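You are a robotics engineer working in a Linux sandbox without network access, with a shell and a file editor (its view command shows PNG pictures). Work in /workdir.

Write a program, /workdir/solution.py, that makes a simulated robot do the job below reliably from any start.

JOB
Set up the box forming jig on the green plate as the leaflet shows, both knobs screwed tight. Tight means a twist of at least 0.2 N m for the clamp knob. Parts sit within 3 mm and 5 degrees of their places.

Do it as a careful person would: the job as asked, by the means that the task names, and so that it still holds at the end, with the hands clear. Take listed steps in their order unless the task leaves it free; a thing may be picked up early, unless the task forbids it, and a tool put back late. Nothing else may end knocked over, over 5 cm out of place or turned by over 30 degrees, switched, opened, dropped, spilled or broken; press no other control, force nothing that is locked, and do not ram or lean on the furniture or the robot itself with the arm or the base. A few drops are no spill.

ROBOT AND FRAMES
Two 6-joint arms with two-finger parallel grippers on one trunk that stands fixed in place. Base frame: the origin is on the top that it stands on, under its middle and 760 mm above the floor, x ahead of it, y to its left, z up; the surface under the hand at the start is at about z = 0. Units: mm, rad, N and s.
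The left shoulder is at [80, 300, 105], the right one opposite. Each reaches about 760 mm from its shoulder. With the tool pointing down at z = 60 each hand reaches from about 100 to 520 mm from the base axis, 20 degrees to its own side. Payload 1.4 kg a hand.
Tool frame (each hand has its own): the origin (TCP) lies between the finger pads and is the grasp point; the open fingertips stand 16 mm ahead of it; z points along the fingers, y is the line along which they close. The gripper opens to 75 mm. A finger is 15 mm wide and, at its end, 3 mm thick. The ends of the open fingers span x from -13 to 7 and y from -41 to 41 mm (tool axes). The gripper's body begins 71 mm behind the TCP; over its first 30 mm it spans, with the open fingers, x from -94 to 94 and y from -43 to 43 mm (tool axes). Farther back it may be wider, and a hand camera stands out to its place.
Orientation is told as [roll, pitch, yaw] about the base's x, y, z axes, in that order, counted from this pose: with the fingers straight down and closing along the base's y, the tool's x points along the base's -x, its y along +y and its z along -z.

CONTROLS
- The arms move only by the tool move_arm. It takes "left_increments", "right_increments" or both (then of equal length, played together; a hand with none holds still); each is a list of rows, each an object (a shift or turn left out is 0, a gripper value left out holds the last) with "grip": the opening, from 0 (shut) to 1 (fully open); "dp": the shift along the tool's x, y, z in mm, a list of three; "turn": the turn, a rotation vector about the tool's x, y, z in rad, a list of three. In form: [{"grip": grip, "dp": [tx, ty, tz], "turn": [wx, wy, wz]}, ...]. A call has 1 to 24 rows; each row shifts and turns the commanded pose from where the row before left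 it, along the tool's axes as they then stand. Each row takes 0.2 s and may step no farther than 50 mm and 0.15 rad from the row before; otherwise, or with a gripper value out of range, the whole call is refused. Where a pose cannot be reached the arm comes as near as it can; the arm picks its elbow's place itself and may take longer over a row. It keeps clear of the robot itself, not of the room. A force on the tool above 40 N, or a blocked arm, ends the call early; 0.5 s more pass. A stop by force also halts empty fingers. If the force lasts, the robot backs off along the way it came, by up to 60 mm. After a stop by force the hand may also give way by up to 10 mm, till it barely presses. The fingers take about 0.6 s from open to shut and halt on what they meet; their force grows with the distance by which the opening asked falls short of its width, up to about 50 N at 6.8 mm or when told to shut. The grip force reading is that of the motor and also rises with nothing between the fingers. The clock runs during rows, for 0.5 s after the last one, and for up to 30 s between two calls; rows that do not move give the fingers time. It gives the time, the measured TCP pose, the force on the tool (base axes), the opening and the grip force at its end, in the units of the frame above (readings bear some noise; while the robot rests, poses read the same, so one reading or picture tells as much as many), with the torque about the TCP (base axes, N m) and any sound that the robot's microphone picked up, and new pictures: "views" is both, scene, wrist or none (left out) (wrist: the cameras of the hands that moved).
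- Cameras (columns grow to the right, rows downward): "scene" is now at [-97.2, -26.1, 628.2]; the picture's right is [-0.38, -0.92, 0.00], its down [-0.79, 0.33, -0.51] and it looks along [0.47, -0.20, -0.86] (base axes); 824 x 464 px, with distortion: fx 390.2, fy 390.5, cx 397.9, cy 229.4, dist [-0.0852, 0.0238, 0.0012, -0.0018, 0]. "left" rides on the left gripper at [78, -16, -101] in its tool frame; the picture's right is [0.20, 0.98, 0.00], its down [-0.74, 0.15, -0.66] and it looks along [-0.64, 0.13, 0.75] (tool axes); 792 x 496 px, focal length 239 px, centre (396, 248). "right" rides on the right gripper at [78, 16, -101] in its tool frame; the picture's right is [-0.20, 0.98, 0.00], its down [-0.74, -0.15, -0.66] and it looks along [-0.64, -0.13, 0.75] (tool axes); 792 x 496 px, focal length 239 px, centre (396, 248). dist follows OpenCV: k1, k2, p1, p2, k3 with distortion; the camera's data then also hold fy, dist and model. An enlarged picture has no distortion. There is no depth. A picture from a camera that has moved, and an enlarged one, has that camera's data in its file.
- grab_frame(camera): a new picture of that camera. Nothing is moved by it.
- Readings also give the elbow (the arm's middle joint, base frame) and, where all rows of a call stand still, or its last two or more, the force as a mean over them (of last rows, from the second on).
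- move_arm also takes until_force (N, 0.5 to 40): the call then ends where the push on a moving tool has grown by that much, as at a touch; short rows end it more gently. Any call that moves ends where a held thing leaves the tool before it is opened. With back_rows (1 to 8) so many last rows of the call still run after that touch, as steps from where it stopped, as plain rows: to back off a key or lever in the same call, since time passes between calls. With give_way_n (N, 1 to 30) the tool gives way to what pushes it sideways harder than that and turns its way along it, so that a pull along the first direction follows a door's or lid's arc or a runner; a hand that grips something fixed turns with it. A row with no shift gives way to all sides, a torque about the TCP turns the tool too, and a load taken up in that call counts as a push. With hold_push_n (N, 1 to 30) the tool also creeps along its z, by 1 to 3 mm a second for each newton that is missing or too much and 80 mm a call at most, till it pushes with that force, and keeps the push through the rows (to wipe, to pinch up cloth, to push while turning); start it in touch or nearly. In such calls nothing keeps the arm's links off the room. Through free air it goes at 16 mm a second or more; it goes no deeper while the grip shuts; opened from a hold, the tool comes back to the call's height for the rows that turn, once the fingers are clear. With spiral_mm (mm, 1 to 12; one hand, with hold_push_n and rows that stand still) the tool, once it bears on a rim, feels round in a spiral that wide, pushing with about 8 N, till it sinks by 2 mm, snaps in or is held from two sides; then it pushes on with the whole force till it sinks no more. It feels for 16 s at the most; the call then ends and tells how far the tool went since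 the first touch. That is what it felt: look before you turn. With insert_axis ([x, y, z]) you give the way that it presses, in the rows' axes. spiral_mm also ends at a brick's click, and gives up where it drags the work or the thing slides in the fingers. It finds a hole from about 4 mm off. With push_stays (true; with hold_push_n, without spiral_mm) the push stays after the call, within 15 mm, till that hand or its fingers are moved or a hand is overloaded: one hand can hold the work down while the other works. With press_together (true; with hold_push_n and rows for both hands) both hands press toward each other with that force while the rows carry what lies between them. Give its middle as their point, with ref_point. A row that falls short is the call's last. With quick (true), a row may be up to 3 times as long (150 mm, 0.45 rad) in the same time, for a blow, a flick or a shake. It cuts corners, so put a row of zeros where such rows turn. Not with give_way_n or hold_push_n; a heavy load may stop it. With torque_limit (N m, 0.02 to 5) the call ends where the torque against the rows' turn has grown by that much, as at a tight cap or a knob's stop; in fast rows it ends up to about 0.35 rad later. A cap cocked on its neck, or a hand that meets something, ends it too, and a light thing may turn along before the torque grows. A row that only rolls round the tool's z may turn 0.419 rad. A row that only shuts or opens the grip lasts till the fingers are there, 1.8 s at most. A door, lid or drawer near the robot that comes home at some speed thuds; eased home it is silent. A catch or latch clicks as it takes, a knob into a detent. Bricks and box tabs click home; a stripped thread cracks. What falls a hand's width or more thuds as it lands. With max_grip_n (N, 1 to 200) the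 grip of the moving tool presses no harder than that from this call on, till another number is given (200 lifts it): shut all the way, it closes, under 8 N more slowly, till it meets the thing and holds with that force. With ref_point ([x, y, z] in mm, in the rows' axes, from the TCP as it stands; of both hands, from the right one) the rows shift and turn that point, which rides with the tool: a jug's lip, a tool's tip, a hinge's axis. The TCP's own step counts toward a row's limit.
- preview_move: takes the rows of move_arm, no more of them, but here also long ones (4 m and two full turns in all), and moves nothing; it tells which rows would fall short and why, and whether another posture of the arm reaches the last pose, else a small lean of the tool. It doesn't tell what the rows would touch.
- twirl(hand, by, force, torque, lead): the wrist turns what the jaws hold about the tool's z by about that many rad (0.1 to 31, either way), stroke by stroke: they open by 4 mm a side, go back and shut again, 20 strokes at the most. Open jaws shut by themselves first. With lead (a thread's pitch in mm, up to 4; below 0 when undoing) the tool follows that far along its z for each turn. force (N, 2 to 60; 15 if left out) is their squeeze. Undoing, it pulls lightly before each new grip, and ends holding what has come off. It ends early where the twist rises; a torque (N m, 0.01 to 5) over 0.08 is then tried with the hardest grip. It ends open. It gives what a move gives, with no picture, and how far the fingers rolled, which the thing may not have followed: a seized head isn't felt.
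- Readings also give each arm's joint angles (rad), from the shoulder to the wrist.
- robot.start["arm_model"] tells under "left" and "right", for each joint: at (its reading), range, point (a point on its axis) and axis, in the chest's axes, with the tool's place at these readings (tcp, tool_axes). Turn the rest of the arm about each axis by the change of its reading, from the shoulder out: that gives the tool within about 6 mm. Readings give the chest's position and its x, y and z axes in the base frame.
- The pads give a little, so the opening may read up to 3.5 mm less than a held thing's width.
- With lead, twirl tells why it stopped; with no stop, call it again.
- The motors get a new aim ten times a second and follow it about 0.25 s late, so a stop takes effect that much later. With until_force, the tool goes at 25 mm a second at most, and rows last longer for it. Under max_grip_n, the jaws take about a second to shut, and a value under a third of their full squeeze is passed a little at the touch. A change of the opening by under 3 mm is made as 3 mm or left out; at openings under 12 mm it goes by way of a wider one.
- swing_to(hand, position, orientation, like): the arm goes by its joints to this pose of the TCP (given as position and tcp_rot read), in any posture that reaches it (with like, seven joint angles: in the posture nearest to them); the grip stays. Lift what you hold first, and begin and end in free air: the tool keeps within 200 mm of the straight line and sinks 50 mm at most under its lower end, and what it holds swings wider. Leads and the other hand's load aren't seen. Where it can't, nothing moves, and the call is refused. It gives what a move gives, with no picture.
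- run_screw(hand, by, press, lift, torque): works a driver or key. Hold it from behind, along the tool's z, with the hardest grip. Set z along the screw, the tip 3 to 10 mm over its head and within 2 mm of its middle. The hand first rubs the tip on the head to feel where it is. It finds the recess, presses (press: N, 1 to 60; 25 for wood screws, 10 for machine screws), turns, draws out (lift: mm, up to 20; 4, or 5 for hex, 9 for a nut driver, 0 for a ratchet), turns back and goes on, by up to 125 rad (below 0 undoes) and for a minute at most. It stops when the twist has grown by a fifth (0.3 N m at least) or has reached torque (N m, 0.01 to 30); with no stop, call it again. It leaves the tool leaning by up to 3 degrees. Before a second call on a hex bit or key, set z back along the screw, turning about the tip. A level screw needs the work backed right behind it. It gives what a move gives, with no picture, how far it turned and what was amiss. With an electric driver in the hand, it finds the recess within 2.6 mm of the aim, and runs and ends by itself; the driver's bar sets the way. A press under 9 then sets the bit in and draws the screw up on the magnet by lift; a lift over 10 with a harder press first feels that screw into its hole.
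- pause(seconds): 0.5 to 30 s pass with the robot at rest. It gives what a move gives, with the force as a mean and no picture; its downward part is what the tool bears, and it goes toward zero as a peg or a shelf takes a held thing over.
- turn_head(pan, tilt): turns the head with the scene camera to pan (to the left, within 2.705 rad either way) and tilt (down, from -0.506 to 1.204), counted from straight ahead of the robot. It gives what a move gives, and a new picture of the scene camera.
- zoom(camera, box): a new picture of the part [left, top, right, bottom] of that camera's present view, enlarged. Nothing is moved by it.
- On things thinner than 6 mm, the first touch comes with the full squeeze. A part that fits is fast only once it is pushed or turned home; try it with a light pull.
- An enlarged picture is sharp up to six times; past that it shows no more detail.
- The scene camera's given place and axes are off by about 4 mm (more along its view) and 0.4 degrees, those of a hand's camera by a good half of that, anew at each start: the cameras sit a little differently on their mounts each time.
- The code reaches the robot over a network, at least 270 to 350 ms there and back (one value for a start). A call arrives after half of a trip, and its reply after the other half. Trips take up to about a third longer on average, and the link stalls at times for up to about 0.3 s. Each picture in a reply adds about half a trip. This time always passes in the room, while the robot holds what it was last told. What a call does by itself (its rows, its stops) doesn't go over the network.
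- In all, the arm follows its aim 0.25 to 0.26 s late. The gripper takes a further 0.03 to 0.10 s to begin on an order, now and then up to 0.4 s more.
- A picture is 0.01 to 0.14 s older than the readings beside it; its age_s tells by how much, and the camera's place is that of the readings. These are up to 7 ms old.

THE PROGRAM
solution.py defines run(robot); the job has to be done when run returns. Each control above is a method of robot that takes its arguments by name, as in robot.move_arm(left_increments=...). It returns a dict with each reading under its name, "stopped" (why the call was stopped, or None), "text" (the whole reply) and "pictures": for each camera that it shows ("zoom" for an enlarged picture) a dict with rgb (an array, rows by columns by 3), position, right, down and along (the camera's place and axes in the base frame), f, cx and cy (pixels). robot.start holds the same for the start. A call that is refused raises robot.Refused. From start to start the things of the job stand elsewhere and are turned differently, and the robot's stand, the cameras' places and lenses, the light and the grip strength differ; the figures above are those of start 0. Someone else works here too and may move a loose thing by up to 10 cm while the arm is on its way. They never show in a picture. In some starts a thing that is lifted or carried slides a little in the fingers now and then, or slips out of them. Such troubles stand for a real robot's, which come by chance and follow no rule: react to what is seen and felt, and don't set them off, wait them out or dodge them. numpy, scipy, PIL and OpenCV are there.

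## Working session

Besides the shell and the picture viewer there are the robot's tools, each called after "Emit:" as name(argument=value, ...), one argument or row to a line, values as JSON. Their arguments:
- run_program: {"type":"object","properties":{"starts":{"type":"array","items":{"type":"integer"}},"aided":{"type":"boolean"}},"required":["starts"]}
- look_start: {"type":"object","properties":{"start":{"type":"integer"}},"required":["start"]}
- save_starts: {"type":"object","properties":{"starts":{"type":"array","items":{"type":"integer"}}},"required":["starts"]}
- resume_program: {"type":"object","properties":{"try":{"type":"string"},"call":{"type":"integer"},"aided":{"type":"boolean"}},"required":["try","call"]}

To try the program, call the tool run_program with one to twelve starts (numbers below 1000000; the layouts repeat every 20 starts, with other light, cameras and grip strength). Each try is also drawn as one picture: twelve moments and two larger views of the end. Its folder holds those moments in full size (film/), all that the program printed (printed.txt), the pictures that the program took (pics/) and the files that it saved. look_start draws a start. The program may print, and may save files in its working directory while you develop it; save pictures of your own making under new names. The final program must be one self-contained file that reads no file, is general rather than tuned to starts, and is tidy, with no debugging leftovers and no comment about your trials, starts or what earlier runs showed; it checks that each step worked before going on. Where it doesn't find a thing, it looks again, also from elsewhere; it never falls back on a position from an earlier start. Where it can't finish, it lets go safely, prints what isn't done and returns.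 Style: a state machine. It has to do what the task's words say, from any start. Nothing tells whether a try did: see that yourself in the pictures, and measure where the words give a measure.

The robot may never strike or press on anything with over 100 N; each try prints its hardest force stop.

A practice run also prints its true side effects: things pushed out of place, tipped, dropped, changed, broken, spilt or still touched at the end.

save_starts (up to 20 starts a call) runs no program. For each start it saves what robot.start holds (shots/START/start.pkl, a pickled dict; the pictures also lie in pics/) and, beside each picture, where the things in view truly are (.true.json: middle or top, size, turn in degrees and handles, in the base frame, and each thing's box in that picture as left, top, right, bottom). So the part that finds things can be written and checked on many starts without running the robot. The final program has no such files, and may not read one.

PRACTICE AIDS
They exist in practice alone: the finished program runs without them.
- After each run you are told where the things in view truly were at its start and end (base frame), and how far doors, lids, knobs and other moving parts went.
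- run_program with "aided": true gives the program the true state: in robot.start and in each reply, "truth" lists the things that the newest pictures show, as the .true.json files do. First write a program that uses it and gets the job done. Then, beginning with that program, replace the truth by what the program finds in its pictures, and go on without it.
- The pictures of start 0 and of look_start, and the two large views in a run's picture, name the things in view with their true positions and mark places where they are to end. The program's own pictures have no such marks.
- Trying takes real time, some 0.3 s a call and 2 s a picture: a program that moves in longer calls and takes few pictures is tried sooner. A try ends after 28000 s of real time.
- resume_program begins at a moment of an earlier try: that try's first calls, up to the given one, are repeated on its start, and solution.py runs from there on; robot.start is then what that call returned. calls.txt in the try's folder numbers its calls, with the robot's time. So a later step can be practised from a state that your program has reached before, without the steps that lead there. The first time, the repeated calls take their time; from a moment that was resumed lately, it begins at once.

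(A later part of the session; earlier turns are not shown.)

View /tmp/m.png

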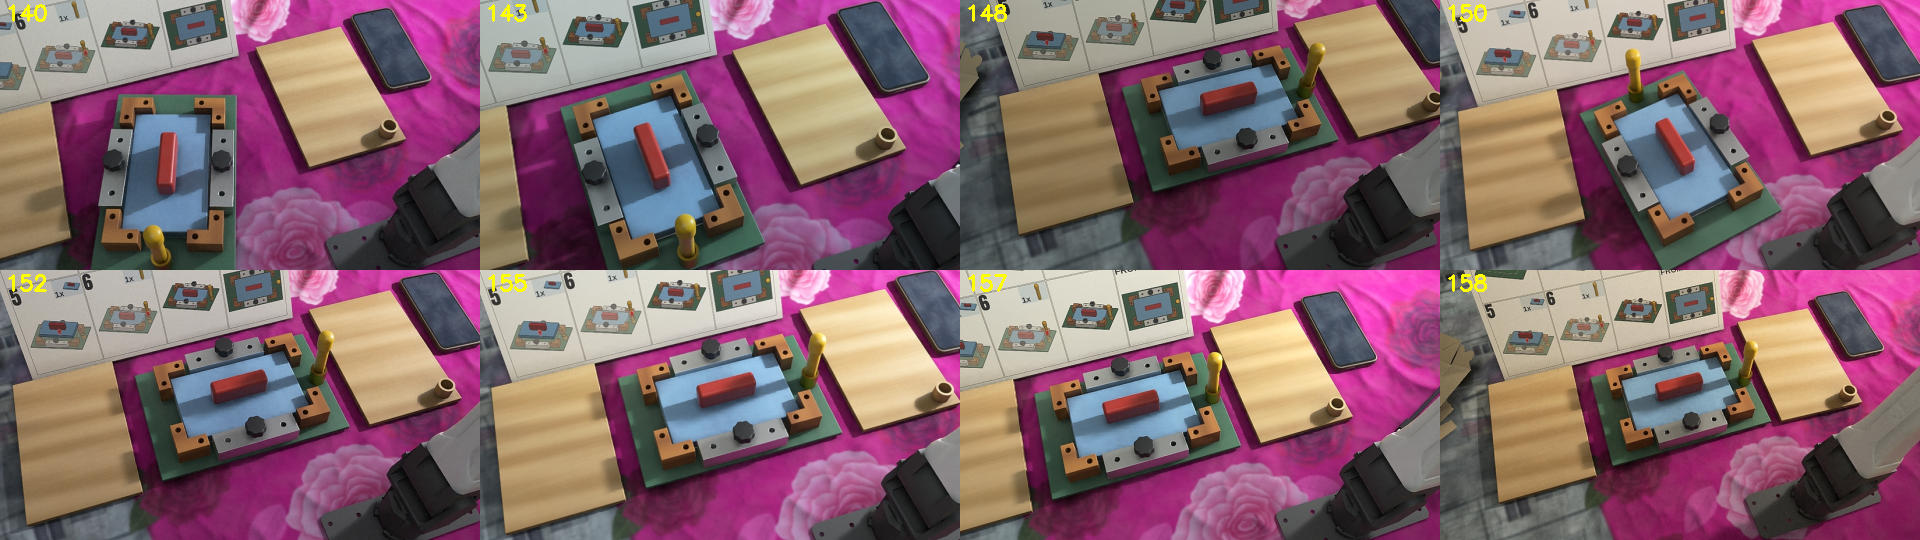

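Emit:
run_program(
  starts=[141,144,146,151,153,154],
)

```text
start 141: the program ran to its end; ended at 940 s after 481 calls; force stops 0; side effects: none; picture: runs/028_start141/film.png
truly, at the start (base frame, mm): jig plate middle [290.0, -55.0, 19.0], turned -90.0 degrees; corner block middle [187.0, 241.0, 23.0], turned -76.0 degrees; corner block middle [194.0, 126.0, 23.0], turned -121.0 degrees; corner block middle [293.0, 248.0, 23.0], turned 175.0 degrees; corner block middle [286.0, 149.0, 23.0], turned -90.0 degrees; side fence middle [344.0, 185.0, 20.0], turned -90.0 degrees; side fence middle [397.0, 185.0, 20.0], turned -90.0 degrees; former block middle [362.0, -360.0, 34.0], turned 116.0 degrees; creasing stick middle [213.0, -347.0, 59.0], turned -90.0 degrees; clamp knob middle [213.0, -241.0, 19.0], turned -90.0 degrees; clamp knob middle [242.0, -289.0, 19.0], turned 123.0 degrees; front wall middle [392.0, 358.0, 20.0], turned to 13.0 degrees (shut 90.0, open 0.0); far front hook tab middle [405.0, 350.0, 12.0], turned to -0.0 degrees (shut 90.0, open 0.0); far front hook tab middle [476.0, 292.0, 26.0], turned to 20.0 degrees (shut 90.0, open 0.0); near lid corner tab middle [393.0, 349.0, 3.0], turned to 0.0 degrees (shut 90.0, open 0.0); near lid corner tab middle [384.0, 345.0, 2.0], turned to 0.0 degrees (shut 90.0, open 0.0)
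truly, at the end (base frame, mm): jig plate middle [290.0, -55.0, 19.0], turned -90.0 degrees; corner block middle [342.0, 32.0, 23.0], turned 1.0 degrees; corner block middle [342.0, -141.0, 23.0], turned -91.0 degrees; corner block middle [238.0, 32.0, 23.0], turned 90.0 degrees; corner block middle [238.0, -141.0, 23.0], turned 180.0 degrees; side fence middle [219.0, -55.0, 20.0], turned -90.0 degrees; side fence middle [362.0, -55.0, 20.0], turned -90.0 degrees; former block middle [290.0, -55.0, 33.0], turned -90.0 degrees; creasing stick middle [290.0, -177.0, 59.0], turned -23.0 degrees; clamp knob middle [219.0, -55.0, 42.0], turned -20.0 degrees; clamp knob middle [361.0, -54.0, 42.0], turned 161.0 degrees; far lid corner tab middle [251.0, 525.0, 1.0], turned to 0.0 degrees (shut 90.0, open 0.0); far lid corner tab middle [269.0, 531.0, 4.0], turned to 0.0 degrees (shut 90.0, open 0.0); far lid corner tab middle [280.0, 541.0, 5.0], turned to 0.0 degrees (shut 90.0, open 0.0); near front hook tab middle [266.0, 516.0, 13.0], turned to -0.0 degrees (shut 90.0, open 0.0); far lid corner tab middle [256.0, 509.0, 2.0], turned to -0.0 degrees (shut 90.0, open 0.0)
truly, parts that move: front wall turns from 90 (shut) to 0 (open) degrees: 13 at the start, 13 to 13 on the way, 13 at the end; far front hook tab turns from 90 (shut) to 0 (open) degrees: -0 at the start, -0 to -0 on the way, -0 at the end; far front hook tab turns from 90 (shut) to 0 (open) degrees: 20 at the start, 20 to 20 on the way, 20 at the end; near lid corner tab turns from 90 (shut) to 0 (open) degrees: 0 at the start, 0 to 0 on the way, 0 at the end; near lid corner tab turns from 90 (shut) to 0 (open) degrees: 0 at the start, 0 to 0 on the way, 0 at the end; far lid side flap turns from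 90 (shut) to 0 (open) degrees: 88.7 at the start, 88.7 to 88.7 on the way, 88.7 at the end; near lid side flap turns from 90 (shut) to 0 (open) degrees: 88.7 at the start, 88.7 to 88.7 on the way, 88.7 at the end; far lid corner tab turns from 90 (shut) to 0 (open) degrees: 0 at the start, 0 to 0 on the way, 0 at the end
Setback in state carry: the part has left the left hand
The jig is set up.

start 144: the program ran to its end; ended at 929 s after 489 calls; force stops 0; side effects: none; picture: runs/028_start144/film.png
truly, at the start (base frame, mm): jig plate middle [246.0, -69.0, 19.0], turned 9.0 degrees; corner block middle [208.0, 248.0, 23.0], turned -126.0 degrees; corner block middle [180.0, 137.0, 21.0], turned -107.0 degrees; corner block middle [286.0, 240.0, 23.0], turned -151.0 degrees; corner block middle [263.0, 134.0, 23.0], turned -5.0 degrees; side fence middle [344.0, 185.0, 20.0], turned -90.0 degrees; side fence middle [397.0, 185.0, 20.0], turned -90.0 degrees; former block middle [394.0, -303.0, 33.0], turned -19.0 degrees; creasing stick middle [213.0, -347.0, 59.0], turned -90.0 degrees; clamp knob middle [213.0, -241.0, 19.0], turned -90.0 degrees; clamp knob middle [239.0, -287.0, 19.0], turned 167.0 degrees; front wall middle [392.0, 358.0, 20.0], turned to 13.0 degrees (shut 90.0, open 0.0); far front hook tab middle [405.0, 350.0, 12.0], turned to -0.0 degrees (shut 90.0, open 0.0); far front hook tab middle [476.0, 292.0, 26.0], turned to 20.0 degrees (shut 90.0, open 0.0); near lid corner tab middle [393.0, 349.0, 3.0], turned to 0.0 degrees (shut 90.0, open 0.0); near lid corner tab middle [384.0, 345.0, 2.0], turned to 0.0 degrees (shut 90.0, open 0.0)
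truly, at the end (base frame, mm): jig plate middle [246.0, -69.0, 19.0], turned 9.0 degrees; corner block middle [340.0, -107.0, 23.0], turned -81.0 degrees; corner block middle [152.0, -30.0, 23.0], turned 98.0 degrees; corner block middle [168.0, -134.0, 23.0], turned -172.0 degrees; corner block middle [324.0, -4.0, 23.0], turned 9.0 degrees; side fence middle [234.0, 1.0, 20.0], turned 9.0 degrees; side fence middle [258.0, -139.0, 20.0], turned 9.0 degrees; former block middle [247.0, -69.0, 33.0], turned 9.0 degrees; creasing stick middle [368.0, -50.0, 59.0], turned -45.0 degrees; clamp knob middle [257.0, -139.0, 42.0], turned 154.0 degrees; clamp knob middle [235.0, 1.0, 42.0], turned 65.0 degrees; yellow t-shirt middle [78.0, 694.0, 32.0], its own corners (two of the hem, then the upper outer ends) [[-1.0, 689.0, 1.0], [71.0, 699.0, 1.0], [127.0, 596.0, 1.0], [23.0, 771.0, 1.0]], the middle of its top edge [161.0, 672.0, 5.0], 20% lying open; far lid corner tab middle [251.0, 525.0, 1.0], turned to 0.0 degrees (shut 90.0, open 0.0); far lid corner tab middle [269.0, 531.0, 4.0], turned to 0.0 degrees (shut 90.0, open 0.0); far lid corner tab middle [280.0, 541.0, 5.0], turned to 0.0 degrees (shut 90.0, open 0.0); near front hook tab middle [266.0, 516.0, 13.0], turned to -0.0 degrees (shut 90.0, open 0.0)
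truly, parts that move: front wall turns from 90 (shut) to 0 (open) degrees: 13 at the start, 13 to 13 on the way, 13 at the end; far front hook tab turns from 90 (shut) to 0 (open) degrees: -0 at the start, -0 to -0 on the way, -0 at the end; far front hook tab turns from 90 (shut) to 0 (open) degrees: 20 at the start, 20 to 20 on the way, 20 at the end; near lid corner tab turns from 90 (shut) to 0 (open) degrees: 0 at the start, 0 to 0 on the way, 0 at the end; near lid corner tab turns from 90 (shut) to 0 (open) degrees: 0 at the start, 0 to 0 on the way, 0 at the end; far lid side flap turns from 90 (shut) to 0 (open) degrees: 88.7 at the start, -0 to 88.7 on the way, 88.7 at the end; near lid side flap turns from 90 (shut) to 0 (open) degrees: 88.7 at the start, 88.7 to 88.7 on the way, 88.7 at the end; far lid corner tab turns from 90 (shut) to 0 (open) degrees: 0 at the start, 0 to 0 on the way, 0 at the end
The jig is set up.

start 146: the program ran to its end; ended at 1014 s after 548 calls; force stops 0; side effects: none; picture: runs/028_start146/film.png
truly, at the start (base frame, mm): jig plate middle [290.0, -105.0, 19.0], turned -90.0 degrees; corner block middle [214.0, 201.0, 23.0], turned -4.0 degrees; corner block middle [190.0, 86.0, 23.0], turned -63.0 degrees; corner block middle [286.0, 171.0, 23.0], turned 0.0 degrees; corner block middle [286.0, 99.0, 23.0], turned -90.0 degrees; side fence middle [344.0, 135.0, 20.0], turned -90.0 degrees; side fence middle [397.0, 135.0, 20.0], turned -90.0 degrees; former block middle [401.0, -401.0, 34.0], turned -168.0 degrees; clamp knob middle [213.0, -291.0, 19.0], turned -90.0 degrees; clamp knob middle [213.0, -343.0, 19.0], turned -90.0 degrees; front wall middle [392.0, 308.0, 20.0], turned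 to 13.0 degrees (shut 90.0, open 0.0); far front hook tab middle [405.0, 300.0, 12.0], turned to -0.0 degrees (shut 90.0, open 0.0); near lid corner tab middle [387.0, 310.0, 4.0], turned to 0.0 degrees (shut 90.0, open 0.0); near lid corner tab middle [393.0, 299.0, 3.0], turned to 0.0 degrees (shut 90.0, open 0.0); near lid corner tab middle [384.0, 295.0, 2.0], turned to 0.0 degrees (shut 90.0, open 0.0); front wall middle [372.0, 362.0, 14.0], turned to -0.0 degrees (shut 90.0, open 0.0)
truly, at the end (base frame, mm): jig plate middle [290.0, -105.0, 19.0], turned -90.0 degrees; corner block middle [341.0, -18.0, 23.0], turned 0.0 degrees; corner block middle [341.0, -191.0, 23.0], turned -90.0 degrees; corner block middle [237.0, -18.0, 23.0], turned 90.0 degrees; corner block middle [238.0, -192.0, 23.0], turned -180.0 degrees; side fence middle [219.0, -105.0, 20.0], turned -90.0 degrees; side fence middle [362.0, -105.0, 20.0], turned -90.0 degrees; former block middle [289.0, -104.0, 33.0], turned -90.0 degrees; creasing stick middle [291.0, -228.0, 59.0], turned -82.0 degrees; clamp knob middle [219.0, -104.0, 42.0], turned -56.0 degrees; clamp knob middle [361.0, -105.0, 43.0], turned -63.0 degrees; yellow t-shirt middle [78.0, 644.0, 32.0], its own corners (two of the hem, then the upper outer ends) [[-1.0, 639.0, 1.0], [71.0, 649.0, 1.0], [127.0, 546.0, 1.0], [23.0, 721.0, 1.0]], the middle of its top edge [161.0, 622.0, 5.0], 20% lying open; charging plug middle [158.0, -487.0, 4.0], turned -154.0 degrees; far lid corner tab middle [251.0, 475.0, 1.0], turned to 0.0 degrees (shut 90.0, open 0.0); far lid corner tab middle [280.0, 491.0, 5.0], turned to 0.0 degrees (shut 90.0, open 0.0); far lid corner tab middle [269.0, 481.0, 4.0], turned to 0.0 degrees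 (shut 90.0, open 0.0)
truly, parts that move: front wall turns from 90 (shut) to 0 (open) degrees: 13 at the start, 13 to 13 on the way, 13 at the end; far front hook tab turns from 90 (shut) to 0 (open) degrees: -0 at the start, -0 to 20 on the way, 20 at the end; near lid corner tab turns from 90 (shut) to 0 (open) degrees: 0 at the start, 0 to 0 on the way, 0 at the end; near lid corner tab turns from 90 (shut) to 0 (open) degrees: 0 at the start, 0 to 0 on the way, 0 at the end; near lid corner tab turns from 90 (shut) to 0 (open) degrees: 0 at the start, 0 to 0 on the way, 0 at the end; front wall turns from 90 (shut) to 0 (open) degrees: -0 at the start, -0 to -0 on the way, -0 at the end; near lid side flap turns from 90 (shut) to 0 (open) degrees: 88.7 at the start, 22 to 88.7 on the way, 88.7 at the end; far lid side flap turns from 90 (shut) to 0 (open) degrees: 88.7 at the start, -0 to 88.7 on the way, 88.7 at the end
Setback in state approach: no grasp of the knob holds good
The jig is set up.

start 151: the program ran to its end; ended at 936 s after 481 calls; force stops 0; side effects: none; picture: runs/028_start151/film.png
truly, at the start (base frame, mm): jig plate middle [243.0, -157.0, 19.0], turned -96.0 degrees; corner block middle [219.0, 141.0, 23.0], turned 82.0 degrees; corner block middle [214.0, 34.0, 23.0], turned 171.0 degrees; corner block middle [286.0, 121.0, 23.0], turned 0.0 degrees; corner block middle [290.0, 32.0, 23.0], turned -177.0 degrees; side fence middle [344.0, 85.0, 20.0], turned -90.0 degrees; side fence middle [397.0, 85.0, 20.0], turned -90.0 degrees; former block middle [333.0, -395.0, 33.0], turned 0.0 degrees; creasing stick middle [213.0, -447.0, 59.0], turned -90.0 degrees; clamp knob middle [213.0, -341.0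, 19.0], turned -90.0 degrees; front wall middle [392.0, 258.0, 20.0], turned to 13.0 degrees (shut 90.0, open 0.0); front wall middle [372.0, 312.0, 14.0], turned to -0.0 degrees (shut 90.0, open 0.0); box blank middle [442.0, 318.0, 16.0], turned -130.0 degrees; far front hook tab middle [405.0, 250.0, 12.0], turned to -0.0 degrees (shut 90.0, open 0.0); near lid corner tab middle [387.0, 260.0, 4.0], turned to 0.0 degrees (shut 90.0, open 0.0); near lid corner tab middle [393.0, 249.0, 3.0], turned to 0.0 degrees (shut 90.0, open 0.0)
truly, at the end (base frame, mm): jig plate middle [243.0, -157.0, 19.0], turned -96.0 degrees; corner block middle [182.0, -239.0, 23.0], turned 174.0 degrees; corner block middle [286.0, -249.0, 23.0], turned -96.0 degrees; corner block middle [304.0, -76.0, 23.0], turned -6.0 degrees; corner block middle [201.0, -66.0, 23.0], turned 84.0 degrees; side fence middle [314.0, -164.0, 20.0], turned -96.0 degrees; side fence middle [172.0, -150.0, 20.0], turned -96.0 degrees; former block middle [243.0, -157.0, 33.0], turned 84.0 degrees; creasing stick middle [231.0, -280.0, 59.0], turned -111.0 degrees; clamp knob middle [172.0, -150.0, 42.0], turned -29.0 degrees; clamp knob middle [313.0, -164.0, 42.0], turned -77.0 degrees; yellow t-shirt middle [78.0, 594.0, 32.0], its own corners (two of the hem, then the upper outer ends) [[-1.0, 589.0, 1.0], [71.0, 599.0, 1.0], [127.0, 496.0, 1.0], [23.0, 671.0, 1.0]], the middle of its top edge [161.0, 572.0, 5.0], 20% lying open; charging plug middle [158.0, -537.0, 4.0], turned -154.0 degrees; far lid corner tab middle [251.0, 425.0, 1.0], turned to 0.0 degrees (shut 90.0, open 0.0); far lid corner tab middle [280.0, 441.0, 5.0], turned to 0.0 degrees (shut 90.0, open 0.0); far lid corner tab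 middle [269.0, 431.0, 4.0], turned to 0.0 degrees (shut 90.0, open 0.0)
truly, parts that move: front wall turns from 90 (shut) to 0 (open) degrees: 13 at the start, 13 to 13 on the way, 13 at the end; front wall turns from 90 (shut) to 0 (open) degrees: -0 at the start, -0 to -0 on the way, -0 at the end; far front hook tab turns from 90 (shut) to 0 (open) degrees: -0 at the start, -0 to 20 on the way, 20 at the end; near lid corner tab turns from 90 (shut) to 0 (open) degrees: 0 at the start, 0 to 0 on the way, 0 at the end; near lid corner tab turns from 90 (shut) to 0 (open) degrees: 0 at the start, 0 to 0 on the way, 0 at the end; near lid side flap turns from 90 (shut) to 0 (open) degrees: 88.7 at the start, 13 to 88.7 on the way, 88.7 at the end; far lid side flap turns from 90 (shut) to 0 (open) degrees: 88.7 at the start, 0 to 88.7 on the way, 88.7 at the end; far lid corner tab turns from 90 (shut) to 0 (open) degrees: 0 at the start, 0 to 0 on the way, 0 at the end
The jig is set up.

start 153: the program ran to its end; ended at 908 s after 500 calls; force stops 0; side effects: none; picture: runs/028_start153/film.png
truly, at the start (base frame, mm): jig plate middle [237.0, -143.0, 19.0], turned 1.0 degrees; corner block middle [191.0, 150.0, 24.0], turned 169.0 degrees; corner block middle [185.0, 54.0, 22.0], turned 61.0 degrees; corner block middle [286.0, 121.0, 23.0], turned 0.0 degrees; corner block middle [286.0, 49.0, 23.0], turned -90.0 degrees; side fence middle [344.0, 85.0, 20.0], turned -90.0 degrees; side fence middle [397.0, 85.0, 20.0], turned -90.0 degrees; former block middle [361.0, -414.0, 34.0], turned 59.0 degrees; creasing stick middle [213.0, -447.0, 59.0], turned -90.0 degrees; clamp knob middle [213.0, -341.0, 19.0], turned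 -90.0 degrees; front wall middle [392.0, 258.0, 20.0], turned to 13.0 degrees (shut 90.0, open 0.0); front wall middle [372.0, 312.0, 14.0], turned to -0.0 degrees (shut 90.0, open 0.0); box blank middle [442.0, 318.0, 16.0], turned -130.0 degrees; near lid corner tab middle [393.0, 249.0, 3.0], turned to 0.0 degrees (shut 90.0, open 0.0); near front hook tab middle [314.0, 328.0, 30.0], turned to 36.0 degrees (shut 90.0, open 0.0); near lid corner tab middle [384.0, 245.0, 2.0], turned to 0.0 degrees (shut 90.0, open 0.0)
truly, at the end (base frame, mm): jig plate middle [237.0, -143.0, 19.0], turned 2.0 degrees; corner block middle [151.0, -197.0, 23.0], turned -178.0 degrees; corner block middle [323.0, -89.0, 23.0], turned 2.0 degrees; corner block middle [148.0, -93.0, 23.0], turned 92.0 degrees; corner block middle [326.0, -192.0, 23.0], turned -89.0 degrees; side fence middle [240.0, -214.0, 20.0], turned -178.0 degrees; side fence middle [235.0, -73.0, 20.0], turned 2.0 degrees; former block middle [237.0, -143.0, 33.0], turned 2.0 degrees; creasing stick middle [360.0, -139.0, 59.0], turned -44.0 degrees; clamp knob middle [239.0, -214.0, 42.0], turned -157.0 degrees; clamp knob middle [235.0, -72.0, 42.0], turned -125.0 degrees; yellow t-shirt middle [78.0, 594.0, 32.0], its own corners (two of the hem, then the upper outer ends) [[-1.0, 589.0, 1.0], [71.0, 599.0, 1.0], [127.0, 496.0, 1.0], [23.0, 671.0, 1.0]], the middle of its top edge [161.0, 572.0, 5.0], 20% lying open; far lid corner tab middle [251.0, 425.0, 1.0], turned to 0.0 degrees (shut 90.0, open 0.0); far lid corner tab middle [280.0, 441.0, 5.0], turned to 0.0 degrees (shut 90.0, open 0.0); far lid corner tab middle [269.0, 431.0, 4.0], turned to 0.0 degrees (shut 90.0, open 0.0); mobile phone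 middle [361.0, -528.0, 5.0], turned -93.0 degrees
truly, parts that move: front wall turns from 90 (shut) to 0 (open) degrees: 13 at the start, 13 to 13 on the way, 13 at the end; front wall turns from 90 (shut) to 0 (open) degrees: -0 at the start, -0 to -0 on the way, -0 at the end; near lid corner tab turns from 90 (shut) to 0 (open) degrees: 0 at the start, 0 to 0 on the way, 0 at the end; near front hook tab turns from 90 (shut) to 0 (open) degrees: 36 at the start, 36 to 36 on the way, 36 at the end; near lid corner tab turns from 90 (shut) to 0 (open) degrees: 0 at the start, 0 to 0 on the way, 0 at the end; near lid side flap turns from 90 (shut) to 0 (open) degrees: 88.7 at the start, 88.7 to 88.7 on the way, 88.7 at the end; far lid side flap turns from 90 (shut) to 0 (open) degrees: 88.7 at the start, 88.7 to 88.7 on the way, 88.7 at the end; far lid corner tab turns from 90 (shut) to 0 (open) degrees: 0 at the start, 0 to 0 on the way, 0 at the end
The jig is set up.

start 154: the program ran to its end; ended at 961 s after 508 calls; force stops 0; side effects: none; picture: runs/028_start154/film.png
truly, at the start (base frame, mm): jig plate middle [290.0, -155.0, 19.0], turned -90.0 degrees; corner block middle [190.0, 134.0, 23.0], turned 149.0 degrees; corner block middle [220.0, 49.0, 23.0], turned -90.0 degrees; corner block middle [286.0, 121.0, 23.0], turned 0.0 degrees; corner block middle [286.0, 49.0, 23.0], turned -90.0 degrees; side fence middle [344.0, 85.0, 20.0], turned -90.0 degrees; side fence middle [397.0, 85.0, 20.0], turned -90.0 degrees; former block middle [421.0, -418.0, 34.0], turned -88.0 degrees; creasing stick middle [208.0, -452.0, 59.0], turned -90.0 degrees; clamp knob middle [208.0, -346.0, 19.0], turned -90.0 degrees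; front wall middle [392.0, 258.0, 20.0], turned to 13.0 degrees (shut 90.0, open 0.0); front wall middle [372.0, 312.0, 14.0], turned to -0.0 degrees (shut 90.0, open 0.0); box blank middle [442.0, 318.0, 16.0], turned -130.0 degrees; near lid corner tab middle [393.0, 249.0, 3.0], turned to 0.0 degrees (shut 90.0, open 0.0); near front hook tab middle [314.0, 328.0, 30.0], turned to 36.0 degrees (shut 90.0, open 0.0); near lid corner tab middle [384.0, 245.0, 2.0], turned to 0.0 degrees (shut 90.0, open 0.0)
truly, at the end (base frame, mm): jig plate middle [290.0, -155.0, 19.0], turned -90.0 degrees; corner block middle [239.0, -68.0, 23.0], turned 90.0 degrees; corner block middle [341.0, -242.0, 23.0], turned -90.0 degrees; corner block middle [341.0, -67.0, 23.0], turned 0.0 degrees; corner block middle [238.0, -241.0, 23.0], turned -180.0 degrees; side fence middle [362.0, -154.0, 20.0], turned -90.0 degrees; side fence middle [219.0, -154.0, 20.0], turned -90.0 degrees; former block middle [290.0, -154.0, 33.0], turned -90.0 degrees; creasing stick middle [290.0, -279.0, 59.0], turned -124.0 degrees; clamp knob middle [219.0, -155.0, 42.0], turned -44.0 degrees; clamp knob middle [361.0, -155.0, 42.0], turned -66.0 degrees; yellow t-shirt middle [78.0, 594.0, 32.0], its own corners (two of the hem, then the upper outer ends) [[-1.0, 589.0, 1.0], [71.0, 599.0, 1.0], [127.0, 496.0, 1.0], [23.0, 671.0, 1.0]], the middle of its top edge [161.0, 572.0, 5.0], 20% lying open; mobile phone middle [356.0, -533.0, 5.0], turned -93.0 degrees; far lid corner tab middle [251.0, 425.0, 1.0], turned to 0.0 degrees (shut 90.0, open 0.0); far lid corner tab middle [280.0, 441.0, 5.0], turned to 0.0 degrees (shut 90.0, open 0.0); far lid corner tab middle [269.0, 431.0, 4.0], turned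 to 0.0 degrees (shut 90.0, open 0.0)
truly, parts that move: front wall turns from 90 (shut) to 0 (open) degrees: 13 at the start, 13 to 13 on the way, 13 at the end; front wall turns from 90 (shut) to 0 (open) degrees: -0 at the start, -0 to -0 on the way, -0 at the end; near lid corner tab turns from 90 (shut) to 0 (open) degrees: 0 at the start, 0 to 0 on the way, 0 at the end; near front hook tab turns from 90 (shut) to 0 (open) degrees: 36 at the start, -0 to 36 on the way, 36 at the end; near lid corner tab turns from 90 (shut) to 0 (open) degrees: 0 at the start, 0 to 0 on the way, 0 at the end; far lid side flap turns from 90 (shut) to 0 (open) degrees: 88.7 at the start, 0 to 88.7 on the way, 88.7 at the end; far lid corner tab turns from 90 (shut) to 0 (open) degrees: 0 at the start, 0 to 0 on the way, 0 at the end; near end wall turns from 90 (shut) to 0 (open) degrees: -0 at the start, -0 to -0 on the way, -0 at the end
The jig is set up.
```

Emit:
run_program(
  starts=[142,145,147,149,156,159],
)

```text
start 142: the program ran to its end; ended at 945 s after 502 calls; force stops 0; side effects: none; picture: runs/029_start142/film.png
truly, at the start (base frame, mm): jig plate middle [290.0, -155.0, 19.0], turned -90.0 degrees; corner block middle [220.0, 121.0, 23.0], turned -90.0 degrees; corner block middle [216.0, 37.0, 23.0], turned -131.0 degrees; corner block middle [286.0, 121.0, 23.0], turned 0.0 degrees; corner block middle [286.0, 49.0, 23.0], turned -90.0 degrees; side fence middle [344.0, 85.0, 20.0], turned -90.0 degrees; side fence middle [397.0, 85.0, 20.0], turned -90.0 degrees; former block middle [376.0, -470.0, 34.0], turned 61.0 degrees; creasing stick middle [213.0, -447.0, 59.0], turned -90.0 degrees; clamp knob middle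 [213.0, -341.0, 19.0], turned -90.0 degrees; front wall middle [392.0, 258.0, 20.0], turned to 13.0 degrees (shut 90.0, open 0.0); front wall middle [372.0, 312.0, 14.0], turned to -0.0 degrees (shut 90.0, open 0.0); box blank middle [442.0, 318.0, 16.0], turned -130.0 degrees; far front hook tab middle [405.0, 250.0, 12.0], turned to -0.0 degrees (shut 90.0, open 0.0); near lid corner tab middle [387.0, 260.0, 4.0], turned to 0.0 degrees (shut 90.0, open 0.0); near lid corner tab middle [393.0, 249.0, 3.0], turned to 0.0 degrees (shut 90.0, open 0.0)
truly, at the end (base frame, mm): jig plate middle [290.0, -155.0, 19.0], turned -90.0 degrees; corner block middle [342.0, -68.0, 23.0], turned 0.0 degrees; corner block middle [342.0, -241.0, 23.0], turned -90.0 degrees; corner block middle [238.0, -67.0, 23.0], turned 90.0 degrees; corner block middle [238.0, -242.0, 23.0], turned 180.0 degrees; side fence middle [219.0, -155.0, 20.0], turned -89.0 degrees; side fence middle [361.0, -154.0, 20.0], turned -90.0 degrees; former block middle [290.0, -155.0, 33.0], turned 90.0 degrees; creasing stick middle [290.0, -278.0, 59.0], turned -135.0 degrees; clamp knob middle [219.0, -155.0, 43.0], turned -39.0 degrees; clamp knob middle [361.0, -155.0, 42.0], turned -50.0 degrees; yellow t-shirt middle [78.0, 594.0, 32.0], its own corners (two of the hem, then the upper outer ends) [[-1.0, 589.0, 1.0], [71.0, 599.0, 1.0], [127.0, 496.0, 1.0], [23.0, 671.0, 1.0]], the middle of its top edge [161.0, 572.0, 5.0], 20% lying open; far lid corner tab middle [251.0, 425.0, 1.0], turned to 0.0 degrees (shut 90.0, open 0.0); far lid corner tab middle [280.0, 441.0, 5.0], turned to 0.0 degrees (shut 90.0, open 0.0); far lid corner tab middle [269.0, 431.0, 4.0], turned to 0.0 degrees (shut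 90.0, open 0.0); near end wall middle [321.0, 469.0, 14.0], turned to -0.0 degrees (shut 90.0, open 0.0)
truly, parts that move: front wall turns from 90 (shut) to 0 (open) degrees: 13 at the start, 13 to 13 on the way, 13 at the end; front wall turns from 90 (shut) to 0 (open) degrees: -0 at the start, -0 to -0 on the way, -0 at the end; far front hook tab turns from 90 (shut) to 0 (open) degrees: -0 at the start, -0 to 20 on the way, 20 at the end; near lid corner tab turns from 90 (shut) to 0 (open) degrees: 0 at the start, 0 to 0 on the way, 0 at the end; near lid corner tab turns from 90 (shut) to 0 (open) degrees: 0 at the start, 0 to 0 on the way, 0 at the end; far lid side flap turns from 90 (shut) to 0 (open) degrees: 88.7 at the start, -0 to 88.7 on the way, 88.7 at the end; box lid turns from 0 (shut) to 150 (open) degrees: 2.5 at the start, 2.5 to 2.5 on the way, 2.5 at the end; far lid corner tab turns from 90 (shut) to 0 (open) degrees: 0 at the start, 0 to 0 on the way, 0 at the end
Setback in state aim: the knob does not lie in the hand as it should
The jig is set up.

start 145: the program ran to its end; ended at 1000 s after 533 calls; force stops 0; side effects: none; picture: runs/029_start145/film.png
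truly, at the start (base frame, mm): jig plate middle [290.0, -105.0, 19.0], turned -90.0 degrees; corner block middle [192.0, 169.0, 23.0], turned -7.0 degrees; corner block middle [220.0, 99.0, 23.0], turned -90.0 degrees; corner block middle [286.0, 171.0, 23.0], turned 0.0 degrees; corner block middle [286.0, 99.0, 23.0], turned -90.0 degrees; side fence middle [344.0, 135.0, 20.0], turned -90.0 degrees; side fence middle [397.0, 135.0, 20.0], turned -90.0 degrees; former block middle [331.0, -320.0, 33.0], turned 0.0 degrees; clamp knob middle [213.0, -291.0, 19.0], turned -90.0 degrees; clamp knob middle [270.0, -407.0, 19.0], turned 128.0 degrees; front wall middle [392.0, 308.0, 20.0], turned to 13.0 degrees (shut 90.0, open 0.0); far front hook tab middle [405.0, 300.0, 12.0], turned to -0.0 degrees (shut 90.0, open 0.0); near lid corner tab middle [387.0, 310.0, 4.0], turned to 0.0 degrees (shut 90.0, open 0.0); near lid corner tab middle [393.0, 299.0, 3.0], turned to 0.0 degrees (shut 90.0, open 0.0); near lid corner tab middle [384.0, 295.0, 2.0], turned to 0.0 degrees (shut 90.0, open 0.0); front wall middle [372.0, 362.0, 14.0], turned to -0.0 degrees (shut 90.0, open 0.0)
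truly, at the end (base frame, mm): jig plate middle [290.0, -105.0, 19.0], turned -90.0 degrees; corner block middle [238.0, -18.0, 23.0], turned 90.0 degrees; corner block middle [237.0, -191.0, 23.0], turned -180.0 degrees; corner block middle [342.0, -19.0, 23.0], turned 0.0 degrees; corner block middle [342.0, -191.0, 23.0], turned -90.0 degrees; side fence middle [219.0, -105.0, 20.0], turned -90.0 degrees; side fence middle [362.0, -105.0, 20.0], turned -90.0 degrees; former block middle [290.0, -105.0, 33.0], turned 90.0 degrees; creasing stick middle [291.0, -228.0, 59.0], turned -45.0 degrees; clamp knob middle [361.0, -105.0, 42.0], turned -67.0 degrees; clamp knob middle [219.0, -105.0, 42.0], turned -79.0 degrees; yellow t-shirt middle [78.0, 644.0, 32.0], its own corners (two of the hem, then the upper outer ends) [[-1.0, 639.0, 1.0], [71.0, 649.0, 1.0], [127.0, 546.0, 1.0], [23.0, 721.0, 1.0]], the middle of its top edge [161.0, 622.0, 5.0], 20% lying open; charging plug middle [158.0, -487.0, 4.0], turned -154.0 degrees; far lid corner tab middle [251.0, 475.0, 1.0], turned to 0.0 degrees (shut 90.0, open 0.0); far lid corner tab middle [280.0, 491.0, 5.0], turned to 0.0 degrees (shut 90.0, open 0.0); far lid corner tab middle [269.0, 481.0, 4.0], turned to 0.0 degrees (shut 90.0, open 0.0)
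truly, parts that move: front wall turns from 90 (shut) to 0 (open) degrees: 13 at the start, 13 to 13 on the way, 13 at the end; far front hook tab turns from 90 (shut) to 0 (open) degrees: -0 at the start, -0 to 20 on the way, 20 at the end; near lid corner tab turns from 90 (shut) to 0 (open) degrees: 0 at the start, 0 to 0 on the way, 0 at the end; near lid corner tab turns from 90 (shut) to 0 (open) degrees: 0 at the start, 0 to 0 on the way, 0 at the end; near lid corner tab turns from 90 (shut) to 0 (open) degrees: 0 at the start, 0 to 0 on the way, 0 at the end; front wall turns from 90 (shut) to 0 (open) degrees: -0 at the start, -0 to -0 on the way, -0 at the end; near lid side flap turns from 90 (shut) to 0 (open) degrees: 88.7 at the start, 22 to 88.7 on the way, 88.7 at the end; far lid side flap turns from 90 (shut) to 0 (open) degrees: 88.7 at the start, 88.7 to 88.7 on the way, 88.7 at the end
Setback in state grip: the part has left the right hand
The jig is set up.

start 147: the program ran to its end; ended at 1179 s after 658 calls; force stops 0; side effects: none; picture: runs/029_start147/film.png
truly, at the start (base frame, mm): jig plate middle [290.0, -155.0, 19.0], turned -90.0 degrees; corner block middle [220.0, 121.0, 23.0], turned -90.0 degrees; corner block middle [195.0, 44.0, 23.0], turned -114.0 degrees; corner block middle [291.0, 143.0, 23.0], turned -177.0 degrees; corner block middle [286.0, 49.0, 23.0], turned -90.0 degrees; side fence middle [344.0, 85.0, 20.0], turned -90.0 degrees; side fence middle [397.0, 85.0, 20.0], turned -90.0 degrees; former block middle [383.0, -455.0, 34.0], turned 119.0 degrees; creasing stick middle [213.0, -447.0, 59.0], turned -90.0 degrees; clamp knob middle [261.0, -381.0, 19.0], turned -176.0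 degrees; clamp knob middle [213.0, -393.0, 19.0], turned -90.0 degrees; front wall middle [392.0, 258.0, 20.0], turned to 13.0 degrees (shut 90.0, open 0.0); front wall middle [372.0, 312.0, 14.0], turned to -0.0 degrees (shut 90.0, open 0.0); box blank middle [442.0, 318.0, 16.0], turned -130.0 degrees; near lid corner tab middle [387.0, 260.0, 4.0], turned to 0.0 degrees (shut 90.0, open 0.0); near lid corner tab middle [393.0, 249.0, 3.0], turned to 0.0 degrees (shut 90.0, open 0.0)
truly, at the end (base frame, mm): jig plate middle [290.0, -154.0, 19.0], turned -90.0 degrees; corner block middle [238.0, -242.0, 23.0], turned -179.0 degrees; corner block middle [342.0, -242.0, 23.0], turned -90.0 degrees; corner block middle [237.0, -68.0, 23.0], turned 90.0 degrees; corner block middle [341.0, -67.0, 23.0], turned 0.0 degrees; side fence middle [361.0, -153.0, 20.0], turned -90.0 degrees; side fence middle [219.0, -155.0, 20.0], turned -90.0 degrees; former block middle [290.0, -154.0, 33.0], turned -90.0 degrees; creasing stick middle [291.0, -277.0, 59.0], turned -35.0 degrees; clamp knob middle [219.0, -155.0, 42.0], turned -81.0 degrees; clamp knob middle [361.0, -154.0, 42.0], turned -54.0 degrees; yellow t-shirt middle [78.0, 594.0, 32.0], its own corners (two of the hem, then the upper outer ends) [[-1.0, 589.0, 1.0], [71.0, 599.0, 1.0], [127.0, 496.0, 1.0], [23.0, 671.0, 1.0]], the middle of its top edge [161.0, 572.0, 5.0], 20% lying open; far lid corner tab middle [251.0, 425.0, 1.0], turned to 0.0 degrees (shut 90.0, open 0.0); far lid corner tab middle [280.0, 441.0, 5.0], turned to 0.0 degrees (shut 90.0, open 0.0); far lid corner tab middle [269.0, 431.0, 4.0], turned to 0.0 degrees (shut 90.0, open 0.0); near end wall middle [321.0, 469.0, 14.0], turned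 to -0.0 degrees (shut 90.0, open 0.0)
truly, parts that move: front wall turns from 90 (shut) to 0 (open) degrees: 13 at the start, 13 to 13 on the way, 13 at the end; front wall turns from 90 (shut) to 0 (open) degrees: -0 at the start, -0 to -0 on the way, -0 at the end; near lid corner tab turns from 90 (shut) to 0 (open) degrees: 0 at the start, 0 to 0 on the way, 0 at the end; near lid corner tab turns from 90 (shut) to 0 (open) degrees: 0 at the start, 0 to 0 on the way, 0 at the end; far lid corner tab turns from 90 (shut) to 0 (open) degrees: 0 at the start, 0 to 0 on the way, 0 at the end; near end wall turns from 90 (shut) to 0 (open) degrees: -0 at the start, -0 to -0 on the way, -0 at the end; far lid corner tab turns from 90 (shut) to 0 (open) degrees: 0 at the start, 0 to 0 on the way, 0 at the end; far lid corner tab turns from 90 (shut) to 0 (open) degrees: 0 at the start, 0 to 0 on the way, 0 at the end
Setback in state carry: the part has left the right hand
Setback in state aim: the knob does not lie in the hand as it should
The jig is set up.

start 149: the program ran to its end; ended at 986 s after 548 calls; force stops 0; side effects: none; picture: runs/029_start149/film.png
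truly, at the start (base frame, mm): jig plate middle [290.0, -105.0, 19.0], turned -90.0 degrees; corner block middle [225.0, 192.0, 23.0], turned 85.0 degrees; corner block middle [196.0, 82.0, 23.0], turned -55.0 degrees; corner block middle [286.0, 171.0, 23.0], turned 0.0 degrees; corner block middle [279.0, 105.0, 23.0], turned -128.0 degrees; side fence middle [344.0, 135.0, 20.0], turned -90.0 degrees; side fence middle [397.0, 135.0, 20.0], turned -90.0 degrees; former block middle [382.0, -353.0, 34.0], turned -153.0 degrees; clamp knob middle [213.0, -291.0, 19.0], turned -90.0 degrees; clamp knob middle [213.0, -343.0, 19.0], turned -90.0 degrees; front wall middle [392.0, 308.0, 20.0], turned to 13.0 degrees (shut 90.0, open 0.0); near lid corner tab middle [393.0, 299.0, 3.0], turned to 0.0 degrees (shut 90.0, open 0.0); near lid corner tab middle [384.0, 295.0, 2.0], turned to 0.0 degrees (shut 90.0, open 0.0); front wall middle [372.0, 362.0, 14.0], turned to -0.0 degrees (shut 90.0, open 0.0); near lid corner tab middle [350.0, 292.0, 1.0], turned to 0.0 degrees (shut 90.0, open 0.0); box blank middle [442.0, 368.0, 16.0], turned -130.0 degrees
truly, at the end (base frame, mm): jig plate middle [290.0, -105.0, 19.0], turned -90.0 degrees; corner block middle [239.0, -18.0, 23.0], turned 90.0 degrees; corner block middle [237.0, -192.0, 23.0], turned -179.0 degrees; corner block middle [341.0, -18.0, 23.0], turned 0.0 degrees; corner block middle [343.0, -191.0, 23.0], turned -90.0 degrees; side fence middle [219.0, -105.0, 20.0], turned -90.0 degrees; side fence middle [361.0, -105.0, 20.0], turned -90.0 degrees; former block middle [289.0, -105.0, 33.0], turned -90.0 degrees; creasing stick middle [290.0, -229.0, 59.0], turned -26.0 degrees; clamp knob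 middle [219.0, -105.0, 42.0], turned -38.0 degrees; clamp knob middle [361.0, -105.0, 42.0], turned -37.0 degrees; yellow t-shirt middle [78.0, 644.0, 32.0], its own corners (two of the hem, then the upper outer ends) [[-1.0, 639.0, 1.0], [71.0, 649.0, 1.0], [127.0, 546.0, 1.0], [23.0, 721.0, 1.0]], the middle of its top edge [161.0, 622.0, 5.0], 20% lying open; charging plug middle [158.0, -487.0, 4.0], turned -154.0 degrees; far lid corner tab middle [251.0, 475.0, 1.0], turned to 0.0 degrees (shut 90.0, open 0.0); far lid corner tab middle [280.0, 491.0, 5.0], turned to 0.0 degrees (shut 90.0, open 0.0); far lid corner tab middle [269.0, 481.0, 4.0], turned to 0.0 degrees (shut 90.0, open 0.0)
truly, parts that move: front wall turns from 90 (shut) to 0 (open) degrees: 13 at the start, 13 to 13 on the way, 13 at the end; near lid corner tab turns from 90 (shut) to 0 (open) degrees: 0 at the start, 0 to 0 on the way, 0 at the end; near lid corner tab turns from 90 (shut) to 0 (open) degrees: 0 at the start, 0 to 0 on the way, 0 at the end; front wall turns from 90 (shut) to 0 (open) degrees: -0 at the start, -0 to -0 on the way, -0 at the end; near lid corner tab turns from 90 (shut) to 0 (open) degrees: 0 at the start, 0 to 0 on the way, 0 at the end; near lid side flap turns from 90 (shut) to 0 (open) degrees: 88.7 at the start, 22 to 88.7 on the way, 88.7 at the end; far lid side flap turns from 90 (shut) to 0 (open) degrees: 88.7 at the start, -0 to 88.7 on the way, 88.7 at the end; far lid corner tab turns from 90 (shut) to 0 (open) degrees: 0 at the start, 0 to 0 on the way, 0 at the end
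Setback in state approach: no grasp of the knob holds good
The jig is set up.

start 156: the program ran to its end; ended at 940 s after 509 calls; force stops 0; side effects: none; picture: runs/029_start156/film.png
truly, at the start (base frame, mm): jig plate middle [290.0, -155.0, 19.0], turned -90.0 degrees; corner block middle [210.0, 154.0, 23.0], turned -141.0 degrees; corner block middle [217.0, 47.0, 23.0], turned -90.0 degrees; corner block middle [283.0, 119.0, 23.0], turned 0.0 degrees; corner block middle [283.0, 47.0, 23.0], turned -90.0 degrees; side fence middle [341.0, 83.0, 20.0], turned -90.0 degrees; side fence middle [394.0, 84.0, 20.0], turned -90.0 degrees; former block middle [333.0, -395.0, 33.0], turned 0.0 degrees; creasing stick middle [213.0, -447.0, 59.0], turned -90.0 degrees; clamp knob middle [213.0, -341.0, 19.0], turned -90.0 degrees; front wall middle [392.0, 258.0, 20.0], turned to 13.0 degrees (shut 90.0, open 0.0); front wall middle [372.0, 312.0, 14.0], turned to -0.0 degrees (shut 90.0, open 0.0); box blank middle [442.0, 318.0, 16.0], turned -130.0 degrees; near lid corner tab middle [393.0, 249.0, 3.0], turned to 0.0 degrees (shut 90.0, open 0.0); near front hook tab middle [314.0, 328.0, 30.0], turned to 36.0 degrees (shut 90.0, open 0.0); near lid corner tab middle [384.0, 245.0, 2.0], turned to 0.0 degrees (shut 90.0, open 0.0)
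truly, at the end (base frame, mm): jig plate middle [290.0, -155.0, 19.0], turned -90.0 degrees; corner block middle [238.0, -241.0, 23.0], turned -180.0 degrees; corner block middle [342.0, -241.0, 23.0], turned -90.0 degrees; corner block middle [238.0, -68.0, 23.0], turned 90.0 degrees; corner block middle [341.0, -68.0, 23.0], turned 0.0 degrees; side fence middle [219.0, -154.0, 20.0], turned -90.0 degrees; side fence middle [361.0, -154.0, 20.0], turned -90.0 degrees; former block middle [290.0, -154.0, 33.0], turned 90.0 degrees; creasing stick middle [290.0, -278.0, 59.0], turned -126.0 degrees; clamp knob middle [219.0, -154.0, 42.0], turned -68.0 degrees; clamp knob middle [361.0, -155.0, 42.0], turned -67.0 degrees; yellow t-shirt middle [78.0, 594.0, 32.0], its own corners (two of the hem, then the upper outer ends) [[-1.0, 589.0, 1.0], [71.0, 599.0, 1.0], [127.0, 496.0, 1.0], [23.0, 671.0, 1.0]], the middle of its top edge [161.0, 572.0, 5.0], 20% lying open; far lid corner tab middle [251.0, 425.0, 1.0], turned to 0.0 degrees (shut 90.0, open 0.0); mobile phone middle [361.0, -528.0, 5.0], turned -93.0 degrees; far lid corner tab middle [280.0, 441.0, 5.0], turned to 0.0 degrees (shut 90.0, open 0.0); far lid corner tab middle [269.0, 431.0, 4.0], turned to 0.0 degrees (shut 90.0, open 0.0)
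truly, parts that move: front wall turns from 90 (shut) to 0 (open) degrees: 13 at the start, 13 to 13 on the way, 13 at the end; front wall turns from 90 (shut) to 0 (open) degrees: -0 at the start, -0 to -0 on the way, -0 at the end; near lid corner tab turns from 90 (shut) to 0 (open) degrees: 0 at the start, 0 to 0 on the way, 0 at the end; near front hook tab turns from 90 (shut) to 0 (open) degrees: 36 at the start, -0 to 36 on the way, 36 at the end; near lid corner tab turns from 90 (shut) to 0 (open) degrees: 0 at the start, 0 to 0 on the way, 0 at the end; far lid side flap turns from 90 (shut) to 0 (open) degrees: 88.7 at the start, 0 to 88.7 on the way, 88.7 at the end; far lid corner tab turns from 90 (shut) to 0 (open) degrees: 0 at the start, 0 to 0 on the way, 0 at the end; near end wall turns from 90 (shut) to 0 (open) degrees: -0 at the start, -0 to -0 on the way, -0 at the end
The jig is set up.

start 159: the program ran to its end; ended at 880 s after 470 calls; force stops 0; side effects: none; picture: runs/029_start159/film.png
truly, at the start (base frame, mm): jig plate middle [290.0, -155.0, 19.0], turned -90.0 degrees; corner block middle [223.0, 135.0, 23.0], turned -70.0 degrees; corner block middle [220.0, 49.0, 23.0], turned -90.0 degrees; corner block middle [286.0, 121.0, 23.0], turned 0.0 degrees; corner block middle [286.0, 49.0, 23.0], turned -90.0 degrees; side fence middle [344.0, 85.0, 20.0], turned -90.0 degrees; side fence middle [397.0, 85.0, 20.0], turned -90.0 degrees; former block middle [340.0, -455.0, 34.0], turned -141.0 degrees; creasing stick middle [206.0, -451.0, 59.0], turned -91.0 degrees; clamp knob middle [208.0, -345.0, 19.0], turned -91.0 degrees; front wall middle [392.0, 258.0, 20.0], turned to 13.0 degrees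 (shut 90.0, open 0.0); front wall middle [372.0, 312.0, 14.0], turned to -0.0 degrees (shut 90.0, open 0.0); box blank middle [442.0, 318.0, 16.0], turned -130.0 degrees; far front hook tab middle [405.0, 250.0, 12.0], turned to -0.0 degrees (shut 90.0, open 0.0); near lid corner tab middle [387.0, 260.0, 4.0], turned to 0.0 degrees (shut 90.0, open 0.0); near lid corner tab middle [393.0, 249.0, 3.0], turned to 0.0 degrees (shut 90.0, open 0.0)
truly, at the end (base frame, mm): jig plate middle [290.0, -155.0, 19.0], turned -90.0 degrees; corner block middle [342.0, -68.0, 23.0], turned 0.0 degrees; corner block middle [342.0, -242.0, 23.0], turned -90.0 degrees; corner block middle [238.0, -69.0, 23.0], turned 90.0 degrees; corner block middle [238.0, -242.0, 23.0], turned -180.0 degrees; side fence middle [219.0, -155.0, 20.0], turned -90.0 degrees; side fence middle [361.0, -155.0, 20.0], turned -90.0 degrees; former block middle [290.0, -155.0, 33.0], turned -90.0 degrees; creasing stick middle [290.0, -277.0, 59.0], turned -36.0 degrees; clamp knob middle [219.0, -155.0, 42.0], turned -36.0 degrees; clamp knob middle [361.0, -155.0, 42.0], turned -69.0 degrees; yellow t-shirt middle [78.0, 594.0, 32.0], its own corners (two of the hem, then the upper outer ends) [[-1.0, 589.0, 1.0], [71.0, 599.0, 1.0], [127.0, 496.0, 1.0], [23.0, 671.0, 1.0]], the middle of its top edge [161.0, 572.0, 5.0], 20% lying open; far lid corner tab middle [251.0, 425.0, 1.0], turned to 0.0 degrees (shut 90.0, open 0.0); far lid corner tab middle [280.0, 441.0, 5.0], turned to 0.0 degrees (shut 90.0, open 0.0); far lid corner tab middle [269.0, 431.0, 4.0], turned to 0.0 degrees (shut 90.0, open 0.0); near end wall middle [321.0, 469.0, 14.0], turned to -0.0 degrees (shut 90.0, open 0.0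)
truly, parts that move: front wall turns from 90 (shut) to 0 (open) degrees: 13 at the start, 13 to 13 on the way, 13 at the end; front wall turns from 90 (shut) to 0 (open) degrees: -0 at the start, -0 to -0 on the way, -0 at the end; far front hook tab turns from 90 (shut) to 0 (open) degrees: -0 at the start, -0 to 20 on the way, 20 at the end; near lid corner tab turns from 90 (shut) to 0 (open) degrees: 0 at the start, 0 to 0 on the way, 0 at the end; near lid corner tab turns from 90 (shut) to 0 (open) degrees: 0 at the start, 0 to 0 on the way, 0 at the end; far lid side flap turns from 90 (shut) to 0 (open) degrees: 88.7 at the start, 88.7 to 88.7 on the way, 88.7 at the end; box lid turns from 0 (shut) to 150 (open) degrees: 2.5 at the start, 2.5 to 2.5 on the way, 2.5 at the end; far lid corner tab turns from 90 (shut) to 0 (open) degrees: 0 at the start, 0 to 0 on the way, 0 at the end
The jig is set up.
```

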